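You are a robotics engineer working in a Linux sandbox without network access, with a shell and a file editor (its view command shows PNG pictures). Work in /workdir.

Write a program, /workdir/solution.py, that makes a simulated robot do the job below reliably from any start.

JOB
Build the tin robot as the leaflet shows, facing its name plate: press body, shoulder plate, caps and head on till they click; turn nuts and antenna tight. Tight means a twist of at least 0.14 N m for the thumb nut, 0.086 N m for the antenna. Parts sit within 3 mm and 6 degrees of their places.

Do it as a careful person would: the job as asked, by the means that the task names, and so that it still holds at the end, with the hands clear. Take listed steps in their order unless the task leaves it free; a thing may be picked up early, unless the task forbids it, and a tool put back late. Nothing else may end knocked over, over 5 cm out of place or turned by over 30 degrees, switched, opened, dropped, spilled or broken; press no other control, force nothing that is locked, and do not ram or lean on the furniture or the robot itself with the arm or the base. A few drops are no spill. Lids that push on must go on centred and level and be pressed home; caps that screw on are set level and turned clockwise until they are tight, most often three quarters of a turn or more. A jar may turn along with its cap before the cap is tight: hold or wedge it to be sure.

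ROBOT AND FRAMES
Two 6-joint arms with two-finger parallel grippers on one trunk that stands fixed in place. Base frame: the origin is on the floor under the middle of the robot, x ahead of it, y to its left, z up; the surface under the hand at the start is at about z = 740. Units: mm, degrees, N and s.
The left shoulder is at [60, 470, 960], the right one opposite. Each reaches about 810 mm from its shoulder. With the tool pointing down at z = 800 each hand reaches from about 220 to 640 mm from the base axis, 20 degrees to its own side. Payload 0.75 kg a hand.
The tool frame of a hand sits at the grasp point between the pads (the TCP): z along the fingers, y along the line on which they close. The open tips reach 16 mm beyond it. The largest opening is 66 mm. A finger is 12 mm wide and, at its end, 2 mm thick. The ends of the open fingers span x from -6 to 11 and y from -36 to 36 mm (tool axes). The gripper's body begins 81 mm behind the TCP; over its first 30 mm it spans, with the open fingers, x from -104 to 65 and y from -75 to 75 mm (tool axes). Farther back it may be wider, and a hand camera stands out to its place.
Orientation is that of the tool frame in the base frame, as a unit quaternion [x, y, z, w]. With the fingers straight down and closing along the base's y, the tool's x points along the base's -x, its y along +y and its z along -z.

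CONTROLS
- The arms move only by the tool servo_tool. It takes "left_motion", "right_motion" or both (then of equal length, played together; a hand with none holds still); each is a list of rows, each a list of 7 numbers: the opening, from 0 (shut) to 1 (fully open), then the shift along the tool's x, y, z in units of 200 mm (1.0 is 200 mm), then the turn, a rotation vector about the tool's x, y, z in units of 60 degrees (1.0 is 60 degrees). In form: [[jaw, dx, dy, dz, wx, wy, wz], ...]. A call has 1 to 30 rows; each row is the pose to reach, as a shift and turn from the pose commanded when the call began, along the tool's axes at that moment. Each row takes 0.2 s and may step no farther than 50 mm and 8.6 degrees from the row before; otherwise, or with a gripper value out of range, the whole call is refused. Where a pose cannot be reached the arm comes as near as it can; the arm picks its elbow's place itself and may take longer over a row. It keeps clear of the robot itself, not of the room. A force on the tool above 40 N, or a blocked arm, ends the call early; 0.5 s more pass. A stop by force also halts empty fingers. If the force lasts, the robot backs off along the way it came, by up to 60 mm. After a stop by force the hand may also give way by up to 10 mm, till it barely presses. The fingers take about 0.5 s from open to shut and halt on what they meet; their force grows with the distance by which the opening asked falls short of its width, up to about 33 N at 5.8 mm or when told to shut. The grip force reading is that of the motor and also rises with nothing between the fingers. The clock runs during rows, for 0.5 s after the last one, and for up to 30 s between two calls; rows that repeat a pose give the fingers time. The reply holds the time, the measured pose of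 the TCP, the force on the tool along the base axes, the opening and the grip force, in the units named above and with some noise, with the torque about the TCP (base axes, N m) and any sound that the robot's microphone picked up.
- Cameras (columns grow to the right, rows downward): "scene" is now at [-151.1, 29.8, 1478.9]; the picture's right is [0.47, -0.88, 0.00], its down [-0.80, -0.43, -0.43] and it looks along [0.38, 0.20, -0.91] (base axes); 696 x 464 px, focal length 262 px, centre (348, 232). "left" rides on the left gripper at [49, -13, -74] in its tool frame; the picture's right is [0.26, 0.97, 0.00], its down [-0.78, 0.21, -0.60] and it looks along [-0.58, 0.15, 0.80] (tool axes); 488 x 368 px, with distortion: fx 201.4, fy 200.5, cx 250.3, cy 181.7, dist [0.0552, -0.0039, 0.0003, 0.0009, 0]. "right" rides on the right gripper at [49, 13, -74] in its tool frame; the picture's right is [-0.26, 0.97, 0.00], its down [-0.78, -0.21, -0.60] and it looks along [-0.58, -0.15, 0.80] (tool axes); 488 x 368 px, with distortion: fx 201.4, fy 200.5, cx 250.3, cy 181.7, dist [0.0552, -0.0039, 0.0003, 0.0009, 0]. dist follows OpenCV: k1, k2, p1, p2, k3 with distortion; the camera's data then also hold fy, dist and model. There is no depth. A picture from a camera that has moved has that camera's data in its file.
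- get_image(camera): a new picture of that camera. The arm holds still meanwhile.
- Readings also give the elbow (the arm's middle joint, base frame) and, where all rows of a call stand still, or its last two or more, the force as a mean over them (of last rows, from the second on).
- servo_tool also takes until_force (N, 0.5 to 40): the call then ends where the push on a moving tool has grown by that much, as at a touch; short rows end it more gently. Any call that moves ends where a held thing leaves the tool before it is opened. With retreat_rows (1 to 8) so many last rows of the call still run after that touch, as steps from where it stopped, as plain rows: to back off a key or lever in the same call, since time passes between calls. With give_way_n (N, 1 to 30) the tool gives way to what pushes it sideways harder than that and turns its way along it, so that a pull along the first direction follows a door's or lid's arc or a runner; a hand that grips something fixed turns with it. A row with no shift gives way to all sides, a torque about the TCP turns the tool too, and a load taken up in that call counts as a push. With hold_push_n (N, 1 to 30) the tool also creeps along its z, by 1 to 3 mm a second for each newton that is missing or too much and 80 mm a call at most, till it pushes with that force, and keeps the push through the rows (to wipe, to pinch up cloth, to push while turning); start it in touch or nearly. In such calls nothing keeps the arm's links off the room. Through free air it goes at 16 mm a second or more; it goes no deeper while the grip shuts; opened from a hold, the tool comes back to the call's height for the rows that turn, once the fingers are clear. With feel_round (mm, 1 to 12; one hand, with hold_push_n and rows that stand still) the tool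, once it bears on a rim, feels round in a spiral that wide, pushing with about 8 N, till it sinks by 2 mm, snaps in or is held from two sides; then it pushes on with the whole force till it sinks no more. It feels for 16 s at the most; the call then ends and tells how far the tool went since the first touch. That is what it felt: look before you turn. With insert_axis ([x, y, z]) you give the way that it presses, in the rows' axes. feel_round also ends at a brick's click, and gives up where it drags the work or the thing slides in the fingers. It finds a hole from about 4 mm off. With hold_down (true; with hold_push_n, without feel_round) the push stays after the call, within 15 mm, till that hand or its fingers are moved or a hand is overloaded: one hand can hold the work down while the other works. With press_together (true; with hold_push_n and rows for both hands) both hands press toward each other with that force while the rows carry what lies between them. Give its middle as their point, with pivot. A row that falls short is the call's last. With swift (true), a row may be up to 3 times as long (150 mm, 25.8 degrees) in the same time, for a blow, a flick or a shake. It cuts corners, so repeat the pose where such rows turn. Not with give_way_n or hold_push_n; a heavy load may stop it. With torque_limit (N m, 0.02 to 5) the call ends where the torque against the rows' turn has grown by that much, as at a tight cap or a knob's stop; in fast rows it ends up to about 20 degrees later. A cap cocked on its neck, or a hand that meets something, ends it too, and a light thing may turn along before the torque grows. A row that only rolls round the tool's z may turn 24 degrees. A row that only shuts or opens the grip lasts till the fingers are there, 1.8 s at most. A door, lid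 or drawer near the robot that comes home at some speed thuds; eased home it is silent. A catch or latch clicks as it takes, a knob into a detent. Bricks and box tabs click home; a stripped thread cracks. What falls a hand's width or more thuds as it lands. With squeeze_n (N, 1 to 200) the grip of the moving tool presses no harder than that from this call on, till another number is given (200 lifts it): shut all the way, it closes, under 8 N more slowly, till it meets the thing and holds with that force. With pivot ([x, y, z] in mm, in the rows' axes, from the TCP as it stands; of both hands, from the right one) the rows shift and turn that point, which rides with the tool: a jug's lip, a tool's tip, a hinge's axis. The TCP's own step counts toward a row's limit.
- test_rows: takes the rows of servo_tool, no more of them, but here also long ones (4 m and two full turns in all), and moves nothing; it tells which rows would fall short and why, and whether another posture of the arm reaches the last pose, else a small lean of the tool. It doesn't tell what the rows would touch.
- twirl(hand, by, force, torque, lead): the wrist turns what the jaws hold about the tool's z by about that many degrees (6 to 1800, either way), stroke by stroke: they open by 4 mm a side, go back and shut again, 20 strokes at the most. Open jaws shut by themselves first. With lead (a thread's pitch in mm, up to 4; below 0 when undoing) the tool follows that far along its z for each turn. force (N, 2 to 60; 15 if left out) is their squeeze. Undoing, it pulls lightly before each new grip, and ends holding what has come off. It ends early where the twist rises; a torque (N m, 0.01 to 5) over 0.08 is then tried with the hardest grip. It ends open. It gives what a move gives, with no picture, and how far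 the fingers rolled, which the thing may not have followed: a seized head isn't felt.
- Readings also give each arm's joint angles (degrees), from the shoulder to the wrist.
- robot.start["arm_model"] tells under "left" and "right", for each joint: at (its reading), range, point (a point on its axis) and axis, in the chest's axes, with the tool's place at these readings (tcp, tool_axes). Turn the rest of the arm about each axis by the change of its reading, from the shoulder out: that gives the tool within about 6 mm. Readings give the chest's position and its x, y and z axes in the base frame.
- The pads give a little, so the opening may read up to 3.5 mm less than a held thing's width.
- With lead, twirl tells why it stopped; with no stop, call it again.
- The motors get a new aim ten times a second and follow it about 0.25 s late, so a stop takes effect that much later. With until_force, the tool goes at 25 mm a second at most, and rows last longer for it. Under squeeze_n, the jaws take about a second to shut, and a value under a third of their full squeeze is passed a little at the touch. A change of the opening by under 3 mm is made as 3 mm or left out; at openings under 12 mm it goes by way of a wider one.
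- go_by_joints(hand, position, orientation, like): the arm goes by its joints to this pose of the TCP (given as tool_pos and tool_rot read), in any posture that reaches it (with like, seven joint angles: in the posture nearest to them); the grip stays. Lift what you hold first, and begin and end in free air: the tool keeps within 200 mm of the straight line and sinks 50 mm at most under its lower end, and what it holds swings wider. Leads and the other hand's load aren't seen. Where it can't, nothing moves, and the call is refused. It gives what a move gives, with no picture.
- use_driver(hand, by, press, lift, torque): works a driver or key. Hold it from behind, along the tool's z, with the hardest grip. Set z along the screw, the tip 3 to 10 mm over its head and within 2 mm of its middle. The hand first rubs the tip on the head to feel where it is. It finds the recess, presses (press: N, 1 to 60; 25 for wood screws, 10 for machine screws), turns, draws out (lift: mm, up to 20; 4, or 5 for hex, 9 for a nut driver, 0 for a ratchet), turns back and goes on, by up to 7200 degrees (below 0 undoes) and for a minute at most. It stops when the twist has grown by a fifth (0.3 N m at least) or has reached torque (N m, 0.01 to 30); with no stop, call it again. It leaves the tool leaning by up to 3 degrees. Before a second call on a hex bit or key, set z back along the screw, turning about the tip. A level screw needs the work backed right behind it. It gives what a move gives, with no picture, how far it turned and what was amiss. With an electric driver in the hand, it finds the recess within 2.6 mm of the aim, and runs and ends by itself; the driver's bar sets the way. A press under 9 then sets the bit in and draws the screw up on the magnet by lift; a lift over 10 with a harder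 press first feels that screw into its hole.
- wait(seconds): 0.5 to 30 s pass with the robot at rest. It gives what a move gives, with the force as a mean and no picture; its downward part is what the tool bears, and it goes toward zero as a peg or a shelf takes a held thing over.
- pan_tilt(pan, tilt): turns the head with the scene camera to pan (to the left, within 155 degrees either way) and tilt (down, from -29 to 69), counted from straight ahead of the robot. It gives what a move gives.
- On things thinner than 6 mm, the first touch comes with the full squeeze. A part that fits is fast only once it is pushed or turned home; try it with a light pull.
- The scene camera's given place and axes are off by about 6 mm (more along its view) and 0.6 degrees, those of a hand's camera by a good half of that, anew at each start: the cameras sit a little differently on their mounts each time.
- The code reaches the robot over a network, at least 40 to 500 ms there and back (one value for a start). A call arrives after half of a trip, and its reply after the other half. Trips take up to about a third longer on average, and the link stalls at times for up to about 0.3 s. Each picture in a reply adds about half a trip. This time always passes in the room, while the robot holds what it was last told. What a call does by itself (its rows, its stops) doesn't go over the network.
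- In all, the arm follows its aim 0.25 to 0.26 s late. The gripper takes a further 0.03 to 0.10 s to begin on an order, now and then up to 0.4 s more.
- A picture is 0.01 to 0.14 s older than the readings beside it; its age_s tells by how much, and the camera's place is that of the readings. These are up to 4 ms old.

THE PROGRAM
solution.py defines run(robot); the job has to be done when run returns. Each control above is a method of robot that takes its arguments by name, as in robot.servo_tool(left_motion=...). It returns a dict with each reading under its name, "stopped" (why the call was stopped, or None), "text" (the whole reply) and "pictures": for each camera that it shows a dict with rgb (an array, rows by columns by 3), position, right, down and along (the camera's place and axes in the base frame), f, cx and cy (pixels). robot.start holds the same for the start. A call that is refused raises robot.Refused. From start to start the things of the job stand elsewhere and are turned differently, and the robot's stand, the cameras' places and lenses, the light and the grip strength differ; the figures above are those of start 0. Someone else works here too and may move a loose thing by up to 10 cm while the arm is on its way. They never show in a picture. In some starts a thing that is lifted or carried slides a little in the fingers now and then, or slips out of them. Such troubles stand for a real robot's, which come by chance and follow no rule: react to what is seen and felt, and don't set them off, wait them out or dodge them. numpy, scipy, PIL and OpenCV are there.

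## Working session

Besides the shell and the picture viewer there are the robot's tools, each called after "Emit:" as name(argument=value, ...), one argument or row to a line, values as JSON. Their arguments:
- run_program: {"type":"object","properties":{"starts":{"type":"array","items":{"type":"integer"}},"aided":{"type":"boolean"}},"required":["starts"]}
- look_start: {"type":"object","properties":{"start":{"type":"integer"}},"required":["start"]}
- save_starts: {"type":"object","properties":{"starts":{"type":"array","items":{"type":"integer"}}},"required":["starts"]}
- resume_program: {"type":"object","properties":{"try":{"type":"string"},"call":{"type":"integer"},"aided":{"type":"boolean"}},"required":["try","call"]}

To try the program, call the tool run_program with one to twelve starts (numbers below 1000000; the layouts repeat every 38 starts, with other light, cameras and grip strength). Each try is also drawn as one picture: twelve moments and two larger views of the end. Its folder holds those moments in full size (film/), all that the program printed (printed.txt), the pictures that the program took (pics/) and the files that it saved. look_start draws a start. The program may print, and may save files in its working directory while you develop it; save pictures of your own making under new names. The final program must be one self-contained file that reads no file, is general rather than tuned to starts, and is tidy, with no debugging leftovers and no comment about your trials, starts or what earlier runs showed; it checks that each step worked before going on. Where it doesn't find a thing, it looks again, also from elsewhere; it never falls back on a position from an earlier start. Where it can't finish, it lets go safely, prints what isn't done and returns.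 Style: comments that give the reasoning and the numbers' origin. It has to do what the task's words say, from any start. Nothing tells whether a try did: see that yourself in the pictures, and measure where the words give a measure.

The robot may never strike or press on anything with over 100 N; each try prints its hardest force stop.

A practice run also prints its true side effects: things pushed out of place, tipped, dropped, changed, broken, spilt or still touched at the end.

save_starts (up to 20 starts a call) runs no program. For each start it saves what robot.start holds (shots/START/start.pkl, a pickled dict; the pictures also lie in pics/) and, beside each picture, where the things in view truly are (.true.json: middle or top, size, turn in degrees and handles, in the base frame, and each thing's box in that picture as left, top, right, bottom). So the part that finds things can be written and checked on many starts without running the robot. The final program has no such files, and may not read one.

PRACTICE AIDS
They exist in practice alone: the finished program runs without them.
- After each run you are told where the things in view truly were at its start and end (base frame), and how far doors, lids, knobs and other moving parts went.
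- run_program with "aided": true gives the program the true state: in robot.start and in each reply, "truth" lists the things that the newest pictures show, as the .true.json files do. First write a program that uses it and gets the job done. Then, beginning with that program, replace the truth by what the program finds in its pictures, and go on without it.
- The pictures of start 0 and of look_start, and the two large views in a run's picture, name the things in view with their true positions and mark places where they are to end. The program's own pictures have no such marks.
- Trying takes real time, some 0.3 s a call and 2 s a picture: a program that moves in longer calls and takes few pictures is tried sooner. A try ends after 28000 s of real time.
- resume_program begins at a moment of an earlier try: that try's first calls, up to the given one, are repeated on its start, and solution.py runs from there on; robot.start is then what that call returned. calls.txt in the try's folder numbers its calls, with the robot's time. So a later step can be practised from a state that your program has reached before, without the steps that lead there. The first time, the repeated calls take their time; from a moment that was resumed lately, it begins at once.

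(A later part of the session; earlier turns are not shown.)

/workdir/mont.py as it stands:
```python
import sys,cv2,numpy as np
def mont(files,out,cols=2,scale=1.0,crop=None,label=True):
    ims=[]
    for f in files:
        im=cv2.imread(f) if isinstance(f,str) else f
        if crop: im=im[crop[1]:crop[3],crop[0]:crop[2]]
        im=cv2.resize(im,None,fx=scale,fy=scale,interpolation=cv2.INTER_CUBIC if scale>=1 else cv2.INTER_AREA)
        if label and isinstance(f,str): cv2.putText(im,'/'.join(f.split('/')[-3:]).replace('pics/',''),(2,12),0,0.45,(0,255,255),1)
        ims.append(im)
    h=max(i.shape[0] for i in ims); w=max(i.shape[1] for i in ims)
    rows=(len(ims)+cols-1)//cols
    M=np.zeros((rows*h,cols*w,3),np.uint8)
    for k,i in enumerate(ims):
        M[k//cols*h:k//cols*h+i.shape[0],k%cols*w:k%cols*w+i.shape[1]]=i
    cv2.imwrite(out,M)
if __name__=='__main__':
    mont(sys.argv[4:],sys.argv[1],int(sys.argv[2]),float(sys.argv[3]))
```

```bash
cd /workdir; cat > lib0.py <<'E'
import numpy as np, time, os, pickle, math
from scipy.spatial.transform import Rotation as Rot
def rz(d): return Rot.from_euler('z',d,degrees=True).as_matrix()
def ry(d): return Rot.from_euler('y',d,degrees=True).as_matrix()
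def rx(d): return Rot.from_euler('x',d,degrees=True).as_matrix()
DOWN=np.diag([-1.,1,-1])
def down(yaw=0,pitch=0): return rz(yaw)@ry(-pitch)@DOWN
class Arm:
    def __init__(s,robot,side):
        s.r=robot; s.side=side; s.read(robot.start); s.cp=s.p.copy(); s.cR=s.R.copy(); s.jaw=1.0
    def read(s,r):
        k=s.side+'_'
        s.p=np.array(r[k+'tool_pos'],float); s.R=Rot.from_quat(r[k+'tool_rot']).as_matrix()
        s.f=np.array(r[k+'contact_force']); s.op=r[k+'opening']; s.q=np.array(r[k+'joint angles']); s.last=r
    def go(s,p,R):
        r=s.r.go_by_joints(hand=s.side,position=[float(x) for x in p],orientation=[float(x) for x in Rot.from_matrix(R).as_quat()])
        s.read(r); s.cp=np.array(p,float); s.cR=R.copy(); return r
    def move(s,p=None,R=None,jaw=None,step=40,astep=8,hold=0,**kw):
        p=s.cp if p is None else np.array(p,float); R=s.cR if R is None else R
        if jaw is not None: s.jaw=jaw
        d=s.cR.T@(p-s.cp); w=Rot.from_matrix(s.cR.T@R).as_rotvec(degrees=True)
        n=max(1,math.ceil(np.linalg.norm(d)/step),math.ceil(np.linalg.norm(w)/astep))
        rows=[[s.jaw]+list(d*k/n/200)+list(w*k/n/60) for k in range(1,n+1)]
        rows+=[rows[-1]]*hold
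        r=s.r.servo_tool(**{s.side+'_motion':[[float(x) for x in a] for a in rows]},**kw)
        s.read(r); s.cp=p.copy(); s.cR=R.copy(); return r
    def pic(s):
        r=s.r.get_image(camera=s.side); return r['pictures'][s.side]
CAM={'left':(np.array([49,-13,-74.]),np.array([[0.26,0.97,0],[-.78,.21,-.6],[-.58,.15,.8]]).T),
     'right':(np.array([49,13,-74.]),np.array([[-0.26,0.97,0],[-.78,-.21,-.6],[-.58,-.15,.8]]).T)}
def aim(side,target,R,dist,uv=(0,0)):
    c,C=CAM[side]; d=C@np.array([uv[0],uv[1],1.]); d/=np.linalg.norm(d)
    return np.array(target)-R@(c+d*dist)
E
cat > solution.py <<'E'
import sys; sys.path.insert(0,'/workdir')
from lib0 import *
def run(robot):
    L=Arm(robot,'left'); Rr=Arm(robot,'right')
    Rr.go([300,-350,1000],down(0))
    L.go([400,250,1000],down(0))
    R=down(-10,50)
    L.go(aim('left',[750,150,900],R,330,(0,-0.3)),R); L.pic()
    for row,(x,z) in enumerate([(775,960),(750,875),(722,790)]):
        R=down(-10,55 if row<2 else 45)
        for y in ([310,225,140,55,-30] if row%2==0 else [-30,55,140,225,310]):
            p=aim('left',[x,y,z],R,165,(0,-0.2))
            r=L.move(p,R); print(p.round(),L.p,r['stopped'])
            L.pic()
    L.move([400,250,1000],down(0))
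    robot.pan_tilt(pan=5,tilt=40); robot.get_image(camera='scene')
E
```

```text
(no output)
```

Emit:
run_program(
  starts=[4],
  aided=true,
)

```text
start 4: the program ran to its end; ended at 38 s after 37 calls; force stops 0; side effects: none; picture: runs/005_start4/film.png
truly, at the start (base frame, mm): robot stand middle [473.0, 48.0, 790.0], turned 89.0 degrees; robot foot middle [609.0, 535.0, 748.0], turned 17.0 degrees; robot leg middle [460.0, 176.0, 763.0], turned -55.0 degrees; robot foot middle [472.0, 274.0, 748.0], turned 100.0 degrees; robot leg middle [596.0, 176.0, 763.0], turned -75.0 degrees; hip plate middle [346.0, 111.0, 745.0], turned -47.0 degrees; spring motor middle [315.0, 293.0, 757.0], turned 157.0 degrees; chest panel middle [631.0, 401.0, 761.0], turned -84.0 degrees; winding key middle [639.0, 328.0, 763.0], turned -84.0 degrees; robot arm middle [423.0, -224.0, 748.0], turned -83.0 degrees; robot arm middle [579.0, 4.0, 748.0], turned -1.0 degrees; neck ring middle [418.0, -162.0, 745.0], turned -12.0 degrees; crown disc middle [647.0, 157.0, 745.0], turned -103.0 degrees; thumb nut middle [406.0, 301.0, 747.0], turned 54.0 degrees; thumb nut middle [534.0, 212.0, 747.0], turned -36.0 degrees; robot body middle [440.0, 504.0, 768.0], turned 105.0 degrees
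truly, at the end (base frame, mm): robot stand middle [473.0, 48.0, 790.0], turned 89.0 degrees; robot foot middle [609.0, 535.0, 748.0], turned 17.0 degrees; robot leg middle [460.0, 176.0, 763.0], turned -55.0 degrees; robot foot middle [472.0, 274.0, 748.0], turned 100.0 degrees; robot leg middle [596.0, 176.0, 763.0], turned -75.0 degrees; hip plate middle [346.0, 111.0, 745.0], turned -47.0 degrees; spring motor middle [315.0, 293.0, 757.0], turned 157.0 degrees; chest panel middle [631.0, 401.0, 761.0], turned -84.0 degrees; winding key middle [639.0, 328.0, 763.0], turned -84.0 degrees; robot arm middle [423.0, -224.0, 748.0], turned -83.0 degrees; robot arm middle [579.0, 4.0, 748.0], turned -1.0 degrees; neck ring middle [418.0, -162.0, 745.0], turned -12.0 degrees; crown disc middle [647.0, 157.0, 745.0], turned -103.0 degrees; thumb nut middle [406.0, 301.0, 747.0], turned 54.0 degrees; thumb nut middle [534.0, 212.0, 747.0], turned -36.0 degrees; robot body middle [440.0, 504.0, 768.0], turned 105.0 degrees
[703. 318. 987.] [698.1 320.6 968.4] None
[703. 233. 987.] [699.2 234.2 966.7] None
[703. 148. 987.] [700.5 149.5 969.3] None
[703.  63. 987.] [699.1 100.6 960. ] None
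[703. -22. 987.] [701.   99.9 953.6] None
[678. -22. 902.] [673.8 103.9 867.1] None
[678.  63. 902.] [673.7 187.2 872. ] None
[678. 148. 902.] [673.6 273.2 875.3] None
[678. 233. 902.] [671.2 354.3 877. ] None
[678. 318. 902.] [667.9 441.9 874.1] None
[655. 317. 829.] [652.1 443.9 822.5] None
[655. 232. 829.] [646.4 359.1 815.6] None
[655. 147. 829.] [647.  359.2 816. ] None
[655.  62. 829.] [646.6 353.7 815.1] None
[655. -23. 829.] [646.5 345.7 815.2] None
```

```bash
cd /workdir; ls runs/005_start4/pics/*png | tr '\n' ' '; python3 - <<'E'
import cv2,glob
from mont import mont
fs=sorted(glob.glob('runs/005_start4/pics/0[0-9][1-9]_left.png')+glob.glob('runs/005_start4/pics/0[1-9]0_left.png'))
ims=[cv2.rotate(cv2.imread(f),cv2.ROTATE_180) for f in fs]
mont(ims[:12],'v/a.png',4,1)
E
```

```text
runs/005_start4/pics/000_left.png runs/005_start4/pics/000_right.png runs/005_start4/pics/000_scene.png runs/005_start4/pics/005_left.png runs/005_start4/pics/007_left.png runs/005_start4/pics/009_left.png runs/005_start4/pics/012_left.png runs/005_start4/pics/014_left.png runs/005_start4/pics/016_left.png runs/005_start4/pics/019_left.png runs/005_start4/pics/021_left.png runs/005_start4/pics/023_left.png runs/005_start4/pics/026_left.png runs/005_start4/pics/028_left.png runs/005_start4/pics/030_left.png runs/005_start4/pics/033_left.png runs/005_start4/pics/035_left.png runs/005_start4/pics/037_left.png runs/005_start4/pics/039_left.png runs/005_start4/pics/043_scene.png 
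```

View /workdir/v/a.png

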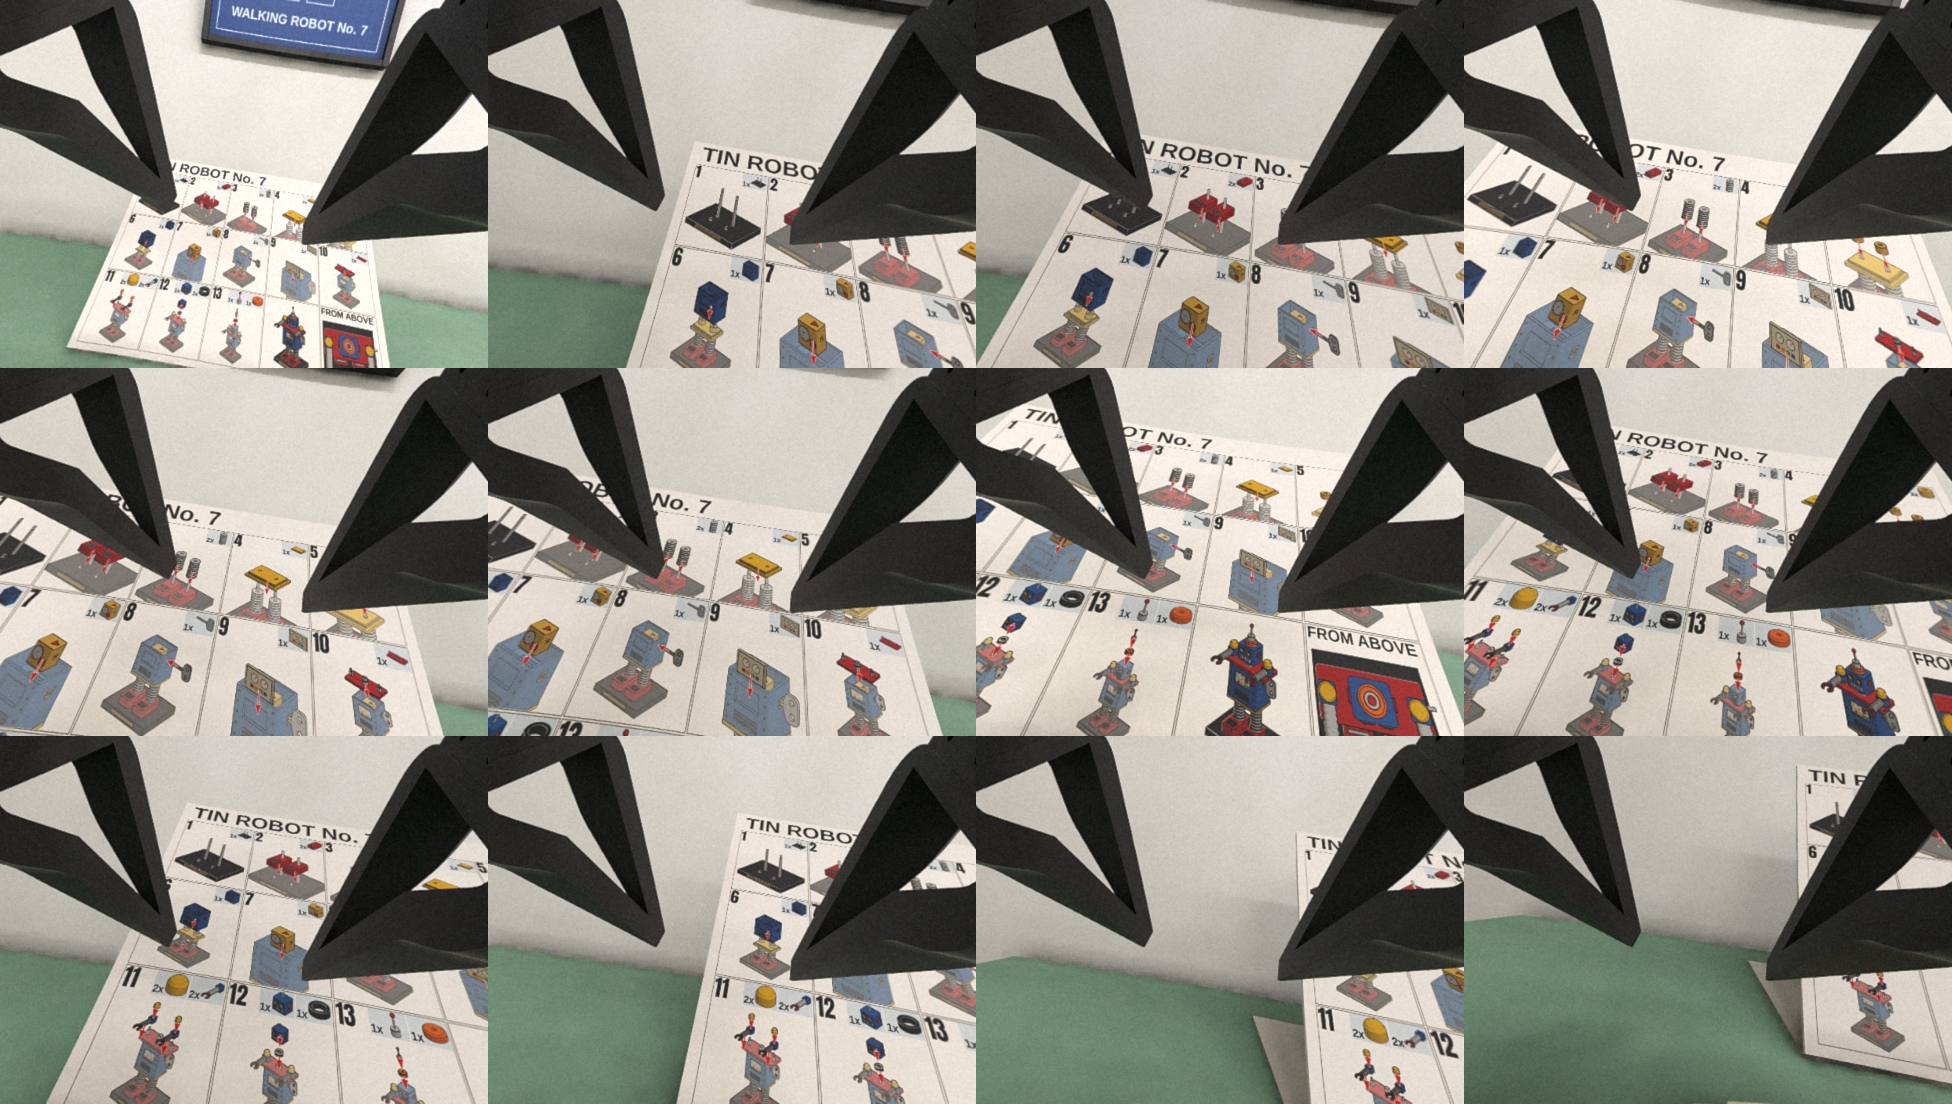

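```bash
cd /workdir; python3 - <<'E'
import cv2,glob
from mont import mont
def g(n,x0,y0,x1,y1): return cv2.rotate(cv2.imread(f'runs/005_start4/pics/{n:03d}_left.png'),cv2.ROTATE_180)[y0:y1,x0:x1]
ims=[g(7,180,150,330,290),g(9,170,160,320,300),g(14,50,190,200,330),g(14,120,228,270,368),g(16,200,228,350,368),g(16,300,228,450,368),g(19,230,228,380,368),g(19,320,228,470,368),g(23,80,228,230,368),g(21,100,200,250,340),g(19,100,228,250,368),g(9,50,228,200,368)]
mont(ims,'v/a.png',4,3.3)
E
```

```text
(no output)
```

View /workdir/v/a.png

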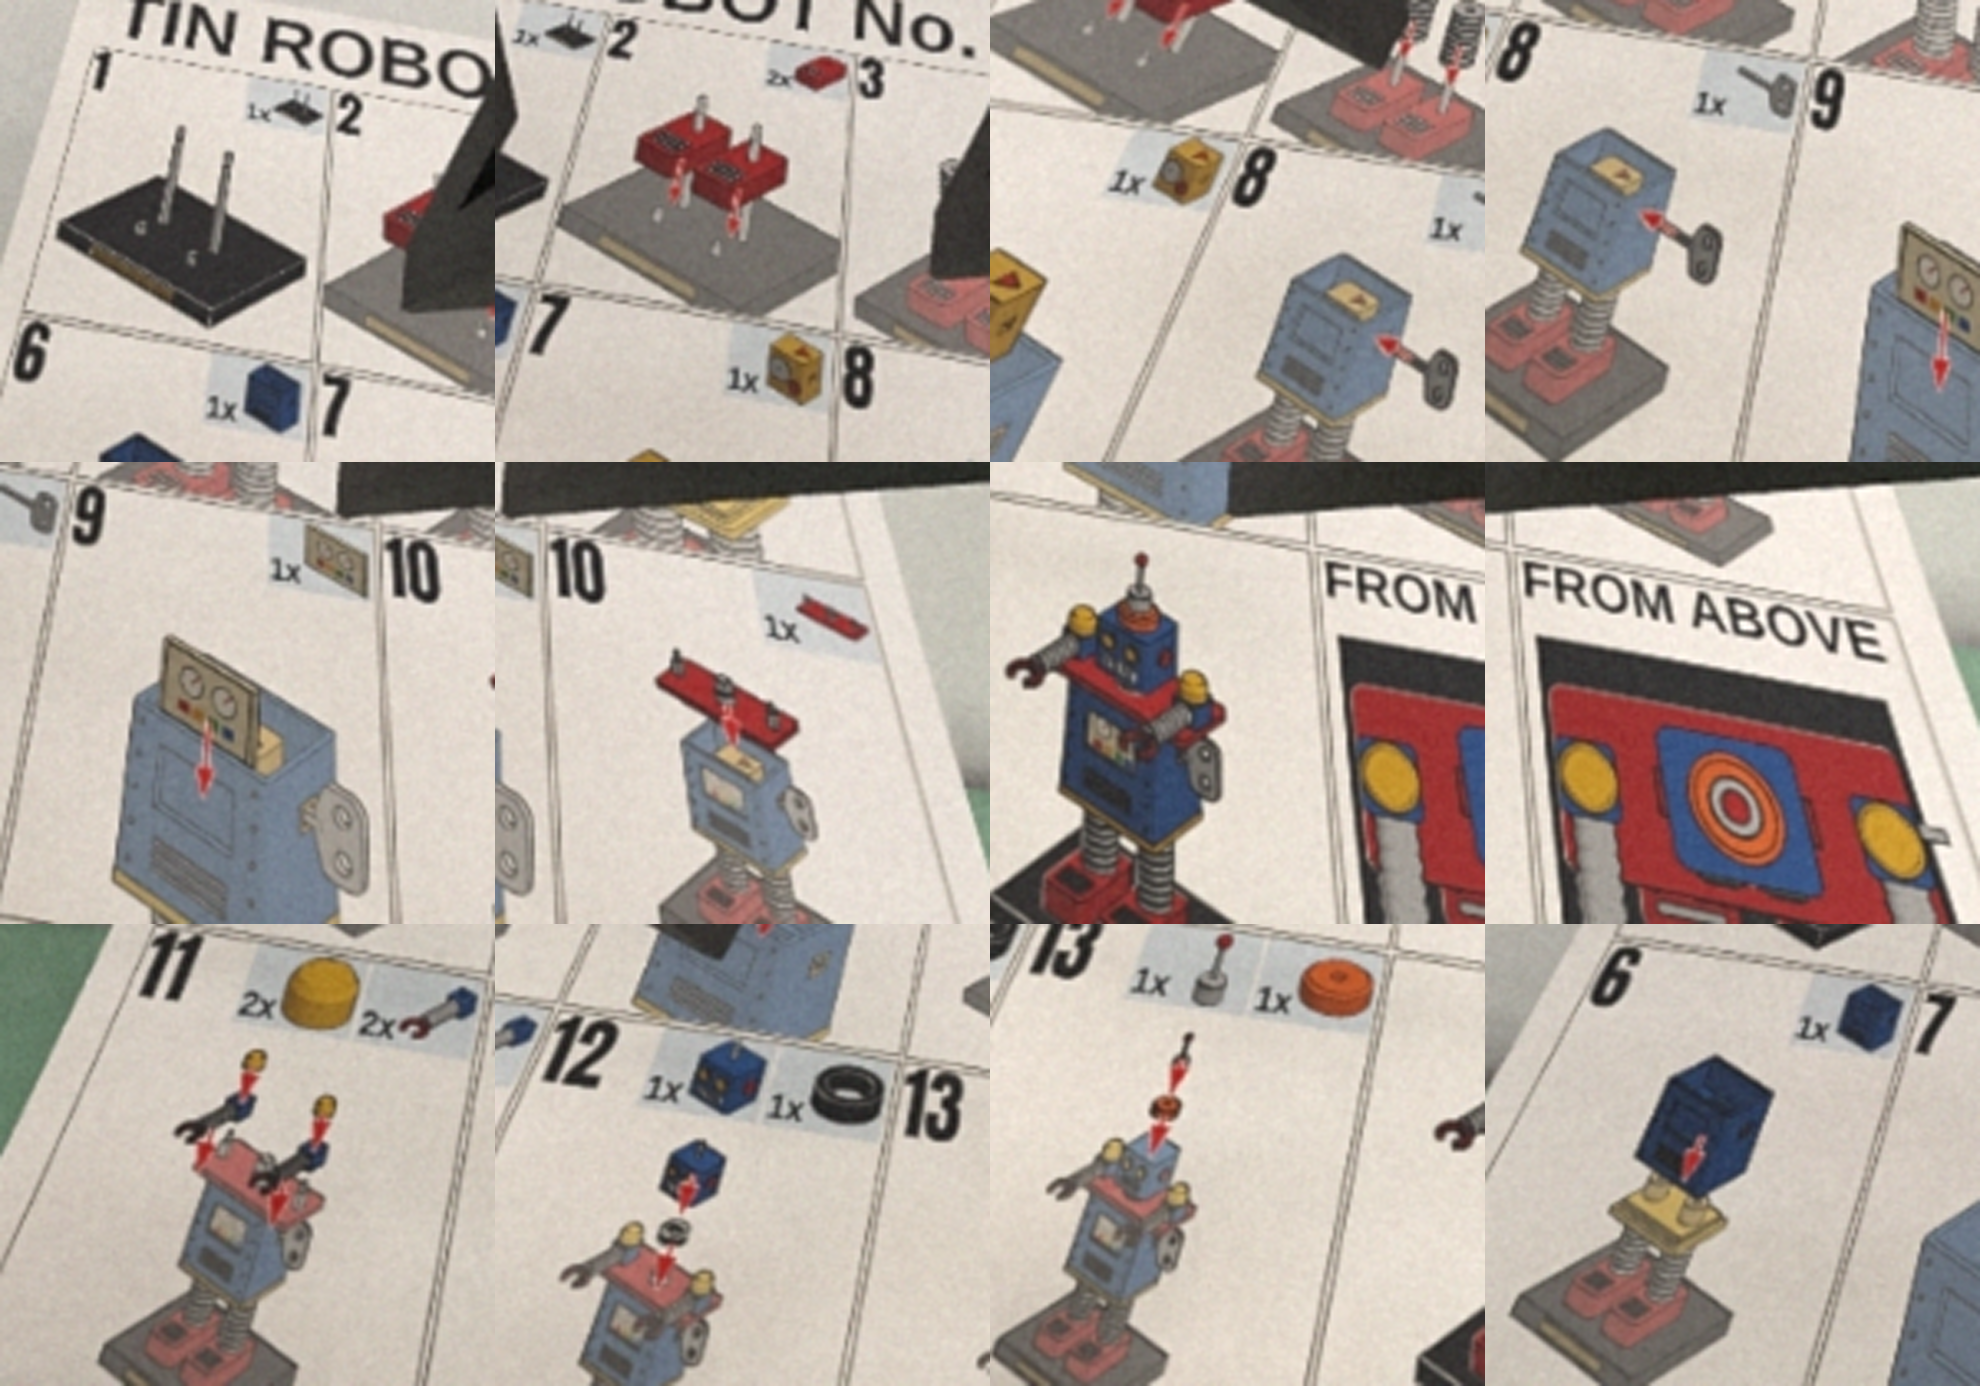

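```bash
cd /workdir; cat >> lib0.py <<'E'
L1=305.85; OFF=11.23; L2=300.; L3=199.7
SH={'left':np.array([60,470,960.]),'right':np.array([60,-470,960.])}
SG={'left':-1,'right':1}
LIM=np.array([[-175,175],[-104,70],[2,178],[-175,175],[-105,126],[-175,175.]])
T0=np.array([[0,0,1],[0,1,0],[-1,0,0.]])
def fk(side,q):
    s=SG[side]; A=rz(s*q[0]); e=SH[side]+A@ry(q[1]+OFF)@[0,0,L1]
    B=A@ry(q[1]+q[2]-90); w=e+B@[L2,0,0]
    R=B@rx(s*q[3])@ry(q[4])@rx(s*q[5])@T0
    return w+R[:,2]*L3,R,e,w
def ik(side,p,R,margin=2):
    s=SG[side]; w=np.array(p)-R[:,2]*L3-SH[side]; h=math.degrees(math.atan2(w[1],w[0])); r=math.hypot(w[0],w[1]); d=np.linalg.norm(w)
    if d>L1+L2-1: return []
    a=math.degrees(math.acos((L1*L1+d*d-L2*L2)/(2*L1*d))); b=math.degrees(math.acos((L1*L1+L2*L2-d*d)/(2*L1*L2)))
    q1=math.degrees(math.atan2(r,w[2]))-a-OFF; q2=180-b+OFF
    M=(rz(h)@ry(q1+q2-90)).T@R@T0.T
    e=Rot.from_matrix(M).as_euler('XYX',degrees=True)
    out=[]
    for u in (e,[e[0]+180,-e[1],e[2]+180]):
        q=np.array([s*h,q1,q2,s*u[0],u[1],s*u[2]]); q=(q+180)%360-180
        if (q>LIM[:,0]+margin).all() and (q<LIM[:,1]-margin).all(): out.append(q)
    return sorted(out,key=lambda q:abs(q[3]))
def goq(arm,p,R):
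    qs=ik(arm.side,p,R)
    if not qs: return None
    q=qs[0]
    try:
        r=arm.r.go_by_joints(hand=arm.side,position=[float(x) for x in p],orientation=[float(x) for x in Rot.from_matrix(R).as_quat()],like=[float(x) for x in np.insert(q,2,0)])
    except arm.r.Refused as e:
        print('refused',e); return None
    arm.read(r); arm.cp=np.array(p,float); arm.cR=R.copy(); return r
E
python3 - <<'E'
from lib0 import *
import pickle
d=pickle.load(open('shots/0/start.pkl','rb'))
for s in ('left','right'):
    q=np.delete(d['arm_model'][s]['at'],2); p,R,e,w=fk(s,q); print(p,d[s+'_tool_pos'],R.T.round(4),d['arm_model'][s]['tool_axes'],ik(s,p,R))
d=pickle.load(open('shots/4/start.pkl','rb'))
p=d['pictures']['scene']
def ray(u,v): return p['along']+p['right']*(u-p['cx'])/p['f']+p['down']*(v-p['cy'])/p['f']
for u,v,z in [(1775-1392,271,750),(1915-1392,261,760),(1797-1392,210,748),(1798-1392,197,748),(1443-1392,277,740),(2016-1392,307,740)]:
    r=ray(u,v); print(p['position']+r*(z-p['position'][2])/r[2])
E
python3 mont.py v/a.png 1 2.5 runs/005_start4/pics/043_scene.png
```

```text
[ 416.86256543  317.04338937 1013.73396805] [417.1, 317.1, 1013.7] [[-0.9998  0.0026  0.0198]
 [ 0.0027  1.      0.0073]
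 [-0.0198  0.0074 -0.9998]] [[-0.9998, 0.0018, 0.019], [0.0019, 1.0, 0.0073], [-0.019, 0.0074, -0.9998]] [array([2.317e+01, 6.830e+00, 9.033e+01, 6.000e-02, 8.405e+01, 2.301e+01])]
[ 342.07926431  -84.05772558 1021.20301072] [342.0, -84.1, 1021.1] [[-0.9999 -0.0059  0.0142]
 [-0.0062  0.9998 -0.0201]
 [-0.0141 -0.0202 -0.9997]] [[-0.9999, -0.0053, 0.0135], [-0.0056, 0.9998, -0.0201], [-0.0134, -0.0202, -0.9997]] [array([ 5.385e+01,  2.561e+01,  6.132e+01, -3.000e-02,  9.448e+01,
        5.350e+01])]
[335.40870664 -46.34175107 750.        ]
[ 386.05069785 -398.68752364  760.        ]
[ 547.37232524 -106.78144312  748.        ]
[ 599.60232015 -111.01526161  748.        ]
[259.75656945 785.47075483 740.        ]
[ 285.82170104 -617.93213424  740.        ]
```

View /workdir/v/a.png

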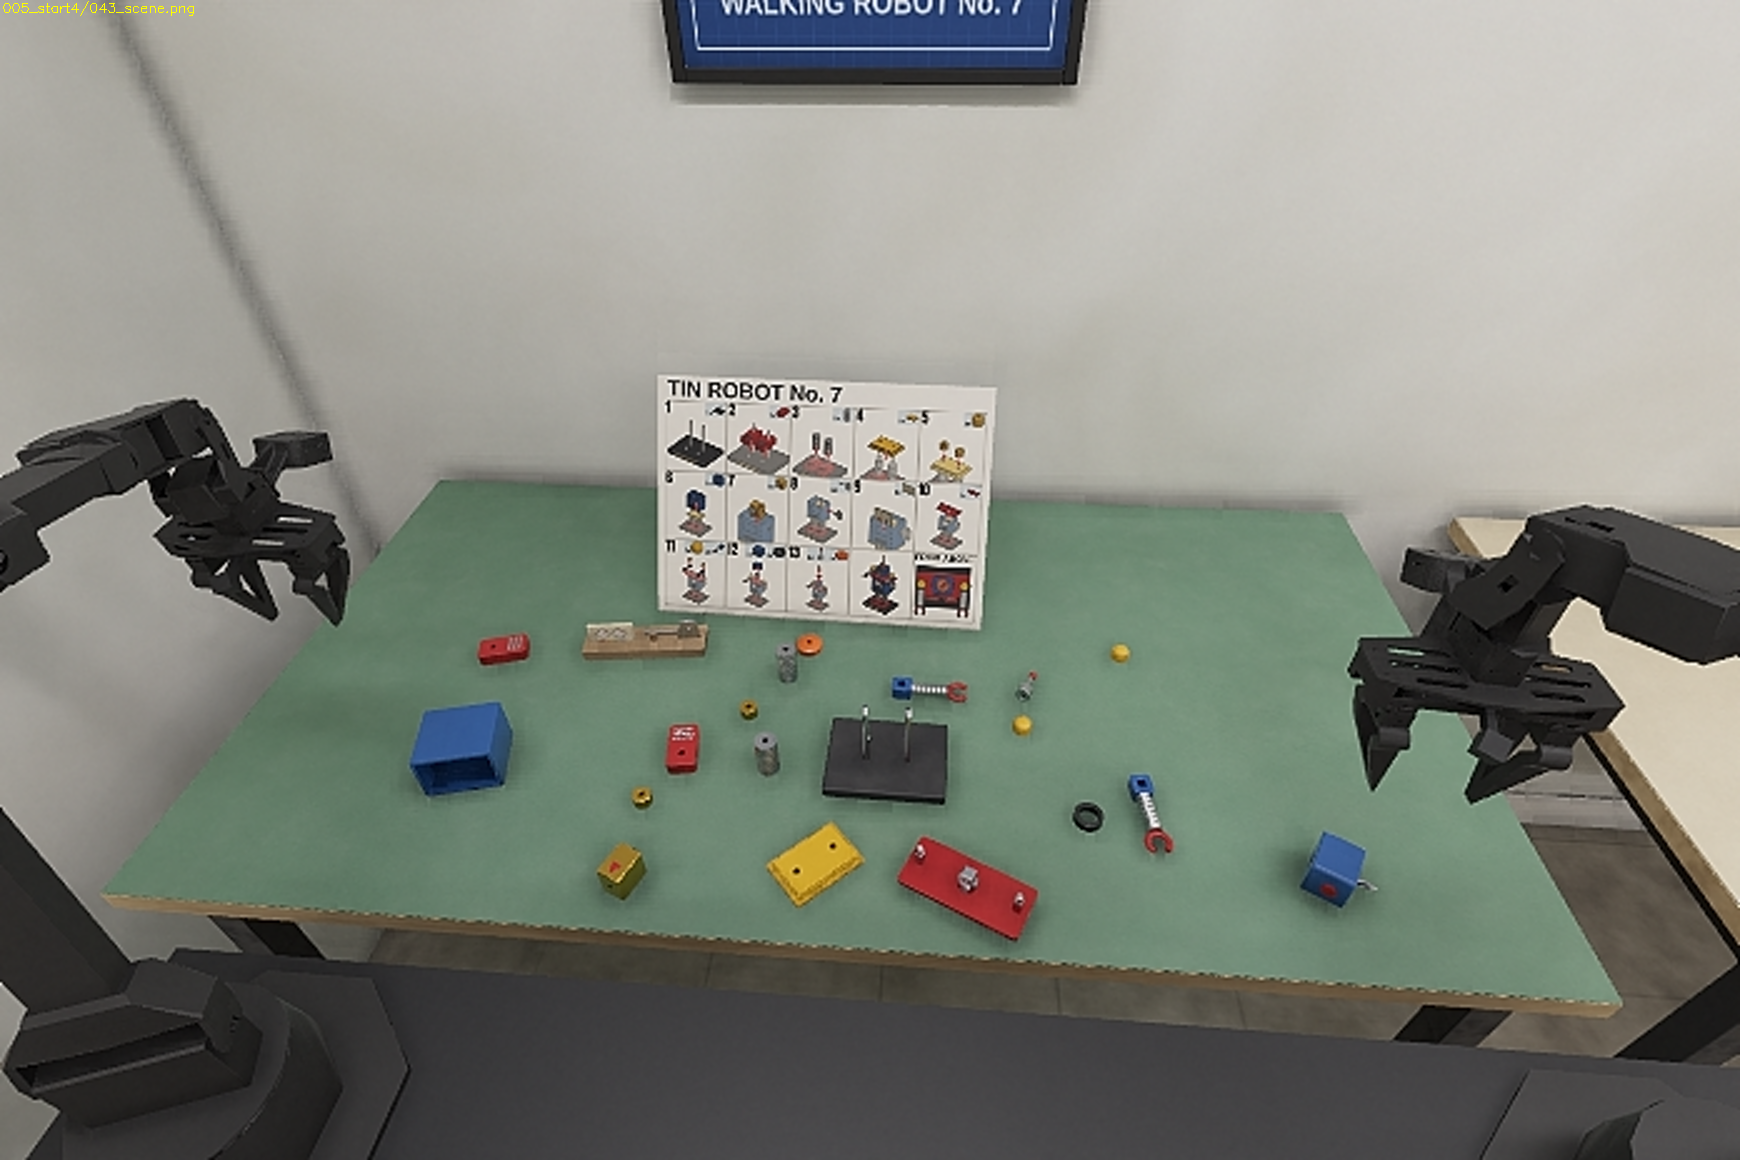

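```bash
cd /workdir; cat > solution.py <<'E'
import sys; sys.path.insert(0,'/workdir')
from lib0 import *
def run(robot):
    A={'left':Arm(robot,'left'),'right':Arm(robot,'right')}
    goq(A['right'],[250,-420,1000],down(0)); goq(A['left'],[300,400,1000],down(0))
    T=[('left','body',[440,504,768],796),('left','foot',[472,274,750],790),('left','nut',[406,301,747],775),('left','motor',[315,293,757],775),('left','hip',[346,111,745],776),('left','leg',[460,176,763],800),('left','panel',[631,401,765],785),('left','key',[639,328,765],785),('left','stand',[473,48,775],840),('left','crown',[647,157,745],790),
       ('right','stand',[473,48,775],840),('right','shoulder',[335,-46,755],776),('right','ring',[418,-162,745],756),('right','arm',[423,-224,748],756),('right','head',[386,-399,760],785),('right','cap',[547,-107,748],765),('right','antenna',[600,-111,748],765)]
    out=[]; last='left'
    for side,name,c,top in T:
        a=A[side]
        if side!=last: goq(A[last],[300,400,1000],down(0)); last=side
        h=math.degrees(math.atan2(c[1]-SH[side][1],c[0]-SH[side][0]))
        n=0
        for yaw,pitch in [(-140,0),(-60,20),(0,-15),(0,30),(60,20),(140,0),(0,10),(-30,35),(30,35),(0,40),(0,50)]:
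            if n>=6: break
            R=down(h+yaw,pitch)
            for dist in range(110,300,5):
                p=aim(side,c,R,dist,(0,-0.22))
                if p[2]>top+36: break
            if not ik(side,p,R): continue
            if a.cp[2]<900: a.move(a.cp+[0,0,50]-a.cR[:,2]*20)
            if goq(a,p+[0,0,40],R) is None: continue
            a.move(p,R,hold=1)
            pic=a.pic(); n+=1
            out.append(dict(side=side,name=name,c=c,pic=pic,p=a.p,R=a.R,q=a.q,cp=a.cp,cR=a.cR))
        print(name,n)
    pickle.dump(out,open('views.pkl','wb'))
E
```

```text
(no output)
```

Emit:
run_program(
  starts=[4],
)

```text
start 4: the program ran to its end; ended at 537 s after 409 calls; force stops 0; side effects: none; picture: runs/006_start4/film.png
truly, at the start (base frame, mm): robot stand middle [473.0, 48.0, 790.0], turned 89.0 degrees; robot foot middle [609.0, 535.0, 748.0], turned 17.0 degrees; robot leg middle [460.0, 176.0, 763.0], turned -55.0 degrees; robot foot middle [472.0, 274.0, 748.0], turned 100.0 degrees; robot leg middle [596.0, 176.0, 763.0], turned -75.0 degrees; hip plate middle [346.0, 111.0, 745.0], turned -47.0 degrees; spring motor middle [315.0, 293.0, 757.0], turned 157.0 degrees; chest panel middle [631.0, 401.0, 761.0], turned -84.0 degrees; winding key middle [639.0, 328.0, 763.0], turned -84.0 degrees; robot arm middle [423.0, -224.0, 748.0], turned -83.0 degrees; robot arm middle [579.0, 4.0, 748.0], turned -1.0 degrees; neck ring middle [418.0, -162.0, 745.0], turned -12.0 degrees; crown disc middle [647.0, 157.0, 745.0], turned -103.0 degrees; thumb nut middle [406.0, 301.0, 747.0], turned 54.0 degrees; thumb nut middle [534.0, 212.0, 747.0], turned -36.0 degrees; robot body middle [440.0, 504.0, 768.0], turned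 105.0 degrees
truly, at the end (base frame, mm): robot stand middle [473.0, 48.0, 790.0], turned 89.0 degrees; robot foot middle [609.0, 535.0, 748.0], turned 17.0 degrees; robot leg middle [460.0, 176.0, 763.0], turned -55.0 degrees; robot foot middle [472.0, 274.0, 748.0], turned 100.0 degrees; robot leg middle [596.0, 176.0, 763.0], turned -75.0 degrees; hip plate middle [346.0, 111.0, 745.0], turned -47.0 degrees; spring motor middle [315.0, 293.0, 757.0], turned 157.0 degrees; chest panel middle [631.0, 401.0, 761.0], turned -84.0 degrees; winding key middle [639.0, 328.0, 763.0], turned -84.0 degrees; robot arm middle [423.0, -224.0, 748.0], turned -83.0 degrees; robot arm middle [579.0, 4.0, 748.0], turned -1.0 degrees; neck ring middle [418.0, -162.0, 745.0], turned -12.0 degrees; crown disc middle [647.0, 157.0, 745.0], turned -103.0 degrees; thumb nut middle [427.0, 352.0, 747.0], turned 47.0 degrees; thumb nut middle [534.0, 212.0, 747.0], turned -36.0 degrees; robot body middle [440.0, 504.0, 768.0], turned 105.0 degrees
body 6
foot 6
nut 6
motor 6
hip 6
leg 6
panel 6
key 6
stand 6
crown 6
stand 6
shoulder 6
ring 6
arm 6
head 6
cap 6
antenna 6
```

```bash
cd /workdir; cat > vw.py <<'E'
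import pickle,cv2,numpy as np,sys
from mont import mont
V=pickle.load(open('runs/006_start4/views.pkl','rb'))
def proj(pic,P):
    d=np.array(P)-pic['position']; x=d@pic['right']/(d@pic['along']); y=d@pic['down']/(d@pic['along'])
    return pic['cx']+pic['f']*x,pic['cy']+pic['fy']*y
def show(names,half,scale,out='v/a.png'):
    ims=[]
    for i,v in enumerate(V):
        if v['name'] in names:
            u,w=proj(v['pic'],v['c']); im=cv2.getRectSubPix(v['pic']['rgb'][:,:,::-1].copy(),(2*half,2*half),(round(u)-.5,round(w)-.5))
            im=cv2.resize(cv2.rotate(im,cv2.ROTATE_180),None,fx=scale,fy=scale,interpolation=cv2.INTER_CUBIC); cv2.putText(im,str(i),(2,14),0,0.5,(0,255,255),1); ims.append(im)
    mont(ims,out,6,1)
if __name__=='__main__':
    show(sys.argv[3:],int(sys.argv[1]),float(sys.argv[2]))
E
python3 vw.py 110 1.5 body stand shoulder
```

```text
(no output)
```

View /workdir/v/a.png

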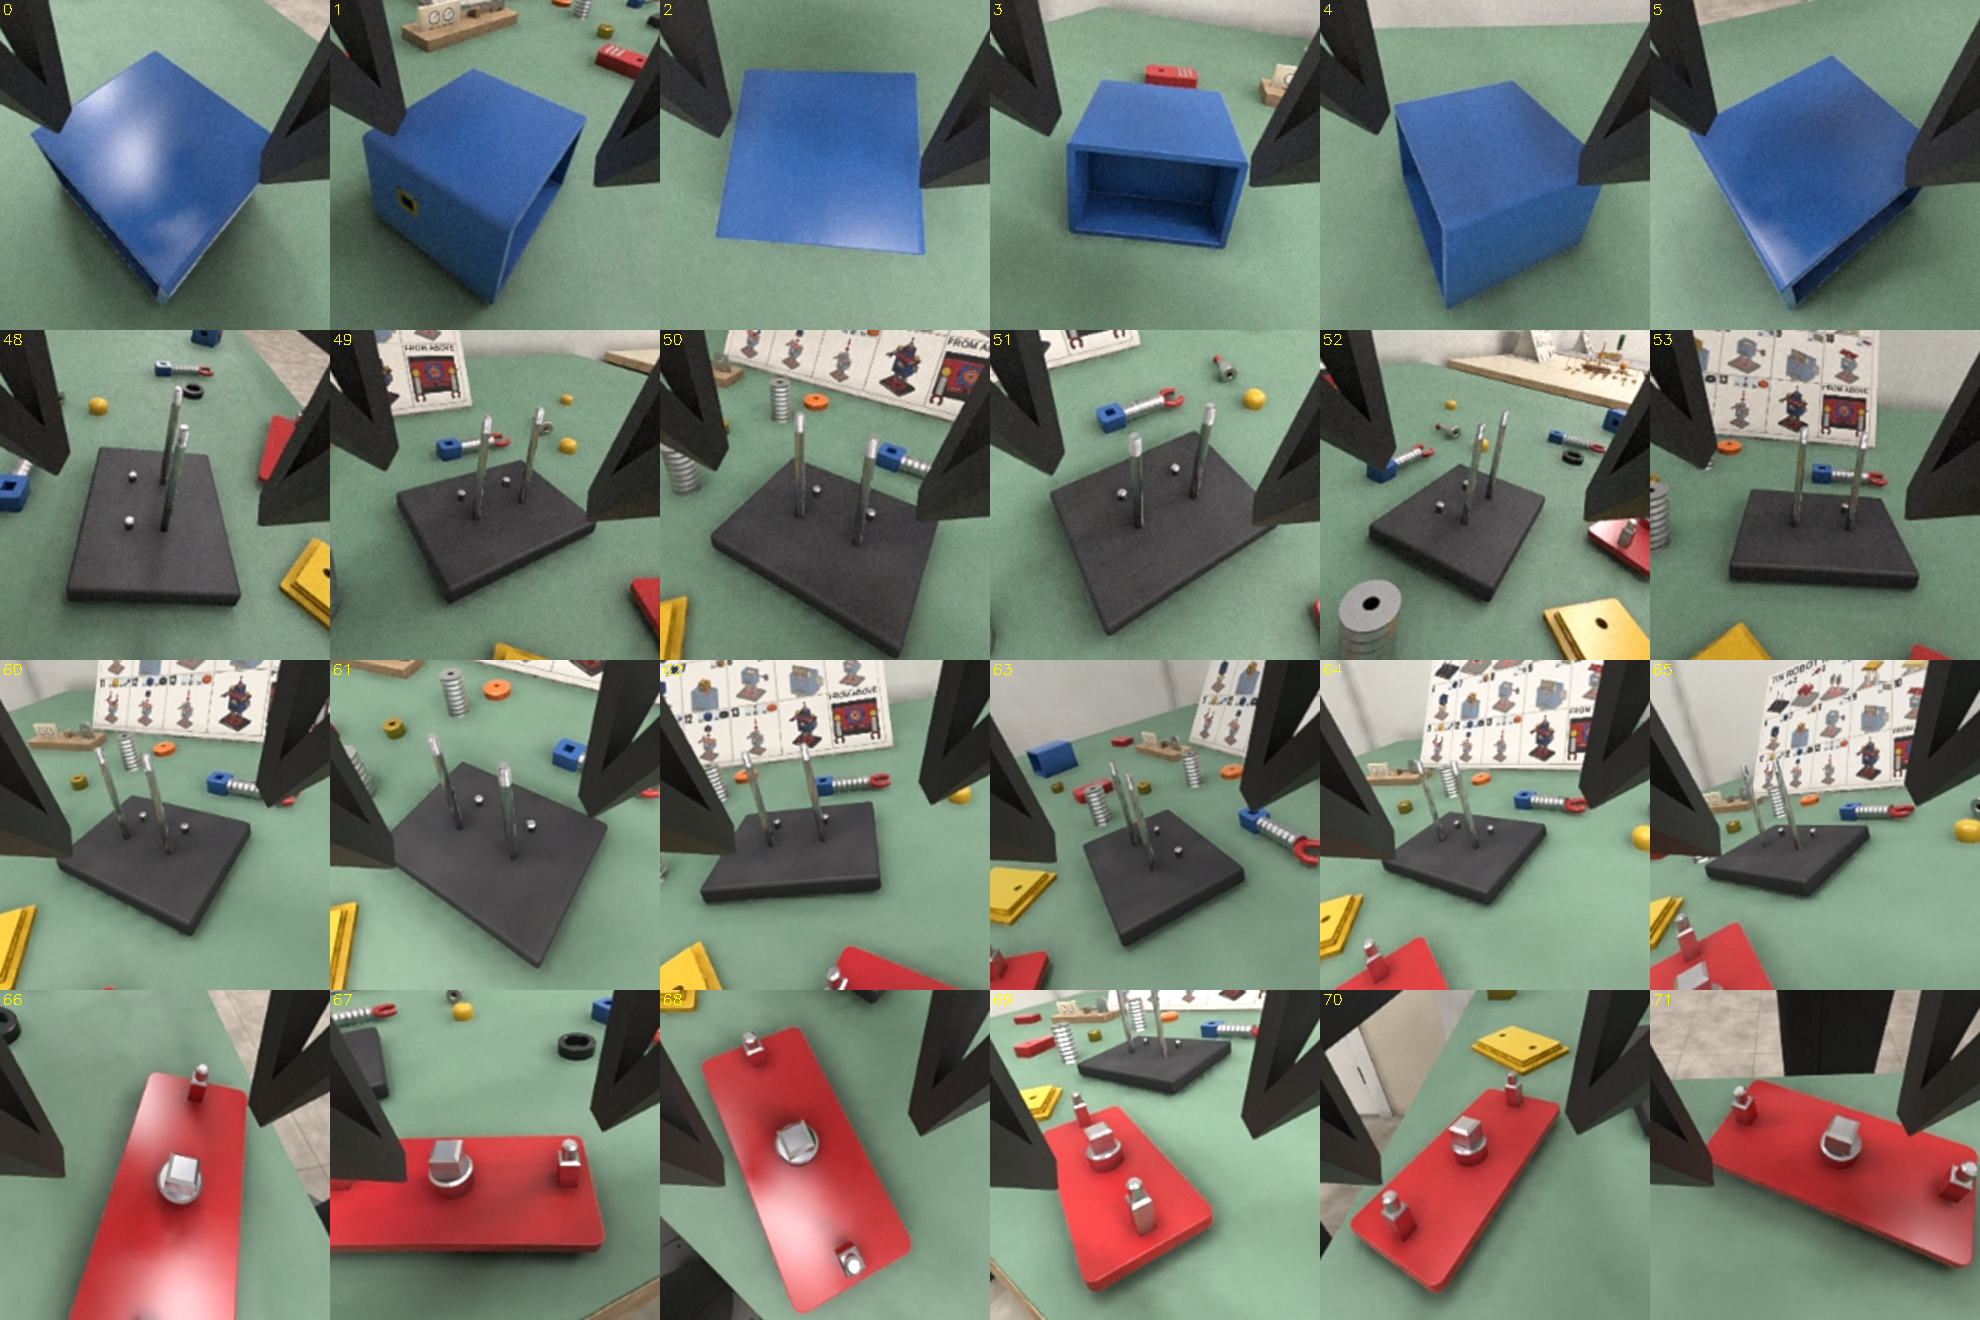

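```bash
cd /workdir; python3 vw.py 70 2.35 foot motor hip leg panel key; python3 - <<'E'
from vw import *
show(['ring','arm','head','cap','antenna','crown'],70,2.35,'v/b.png')
E
```

```text
(no output)
```

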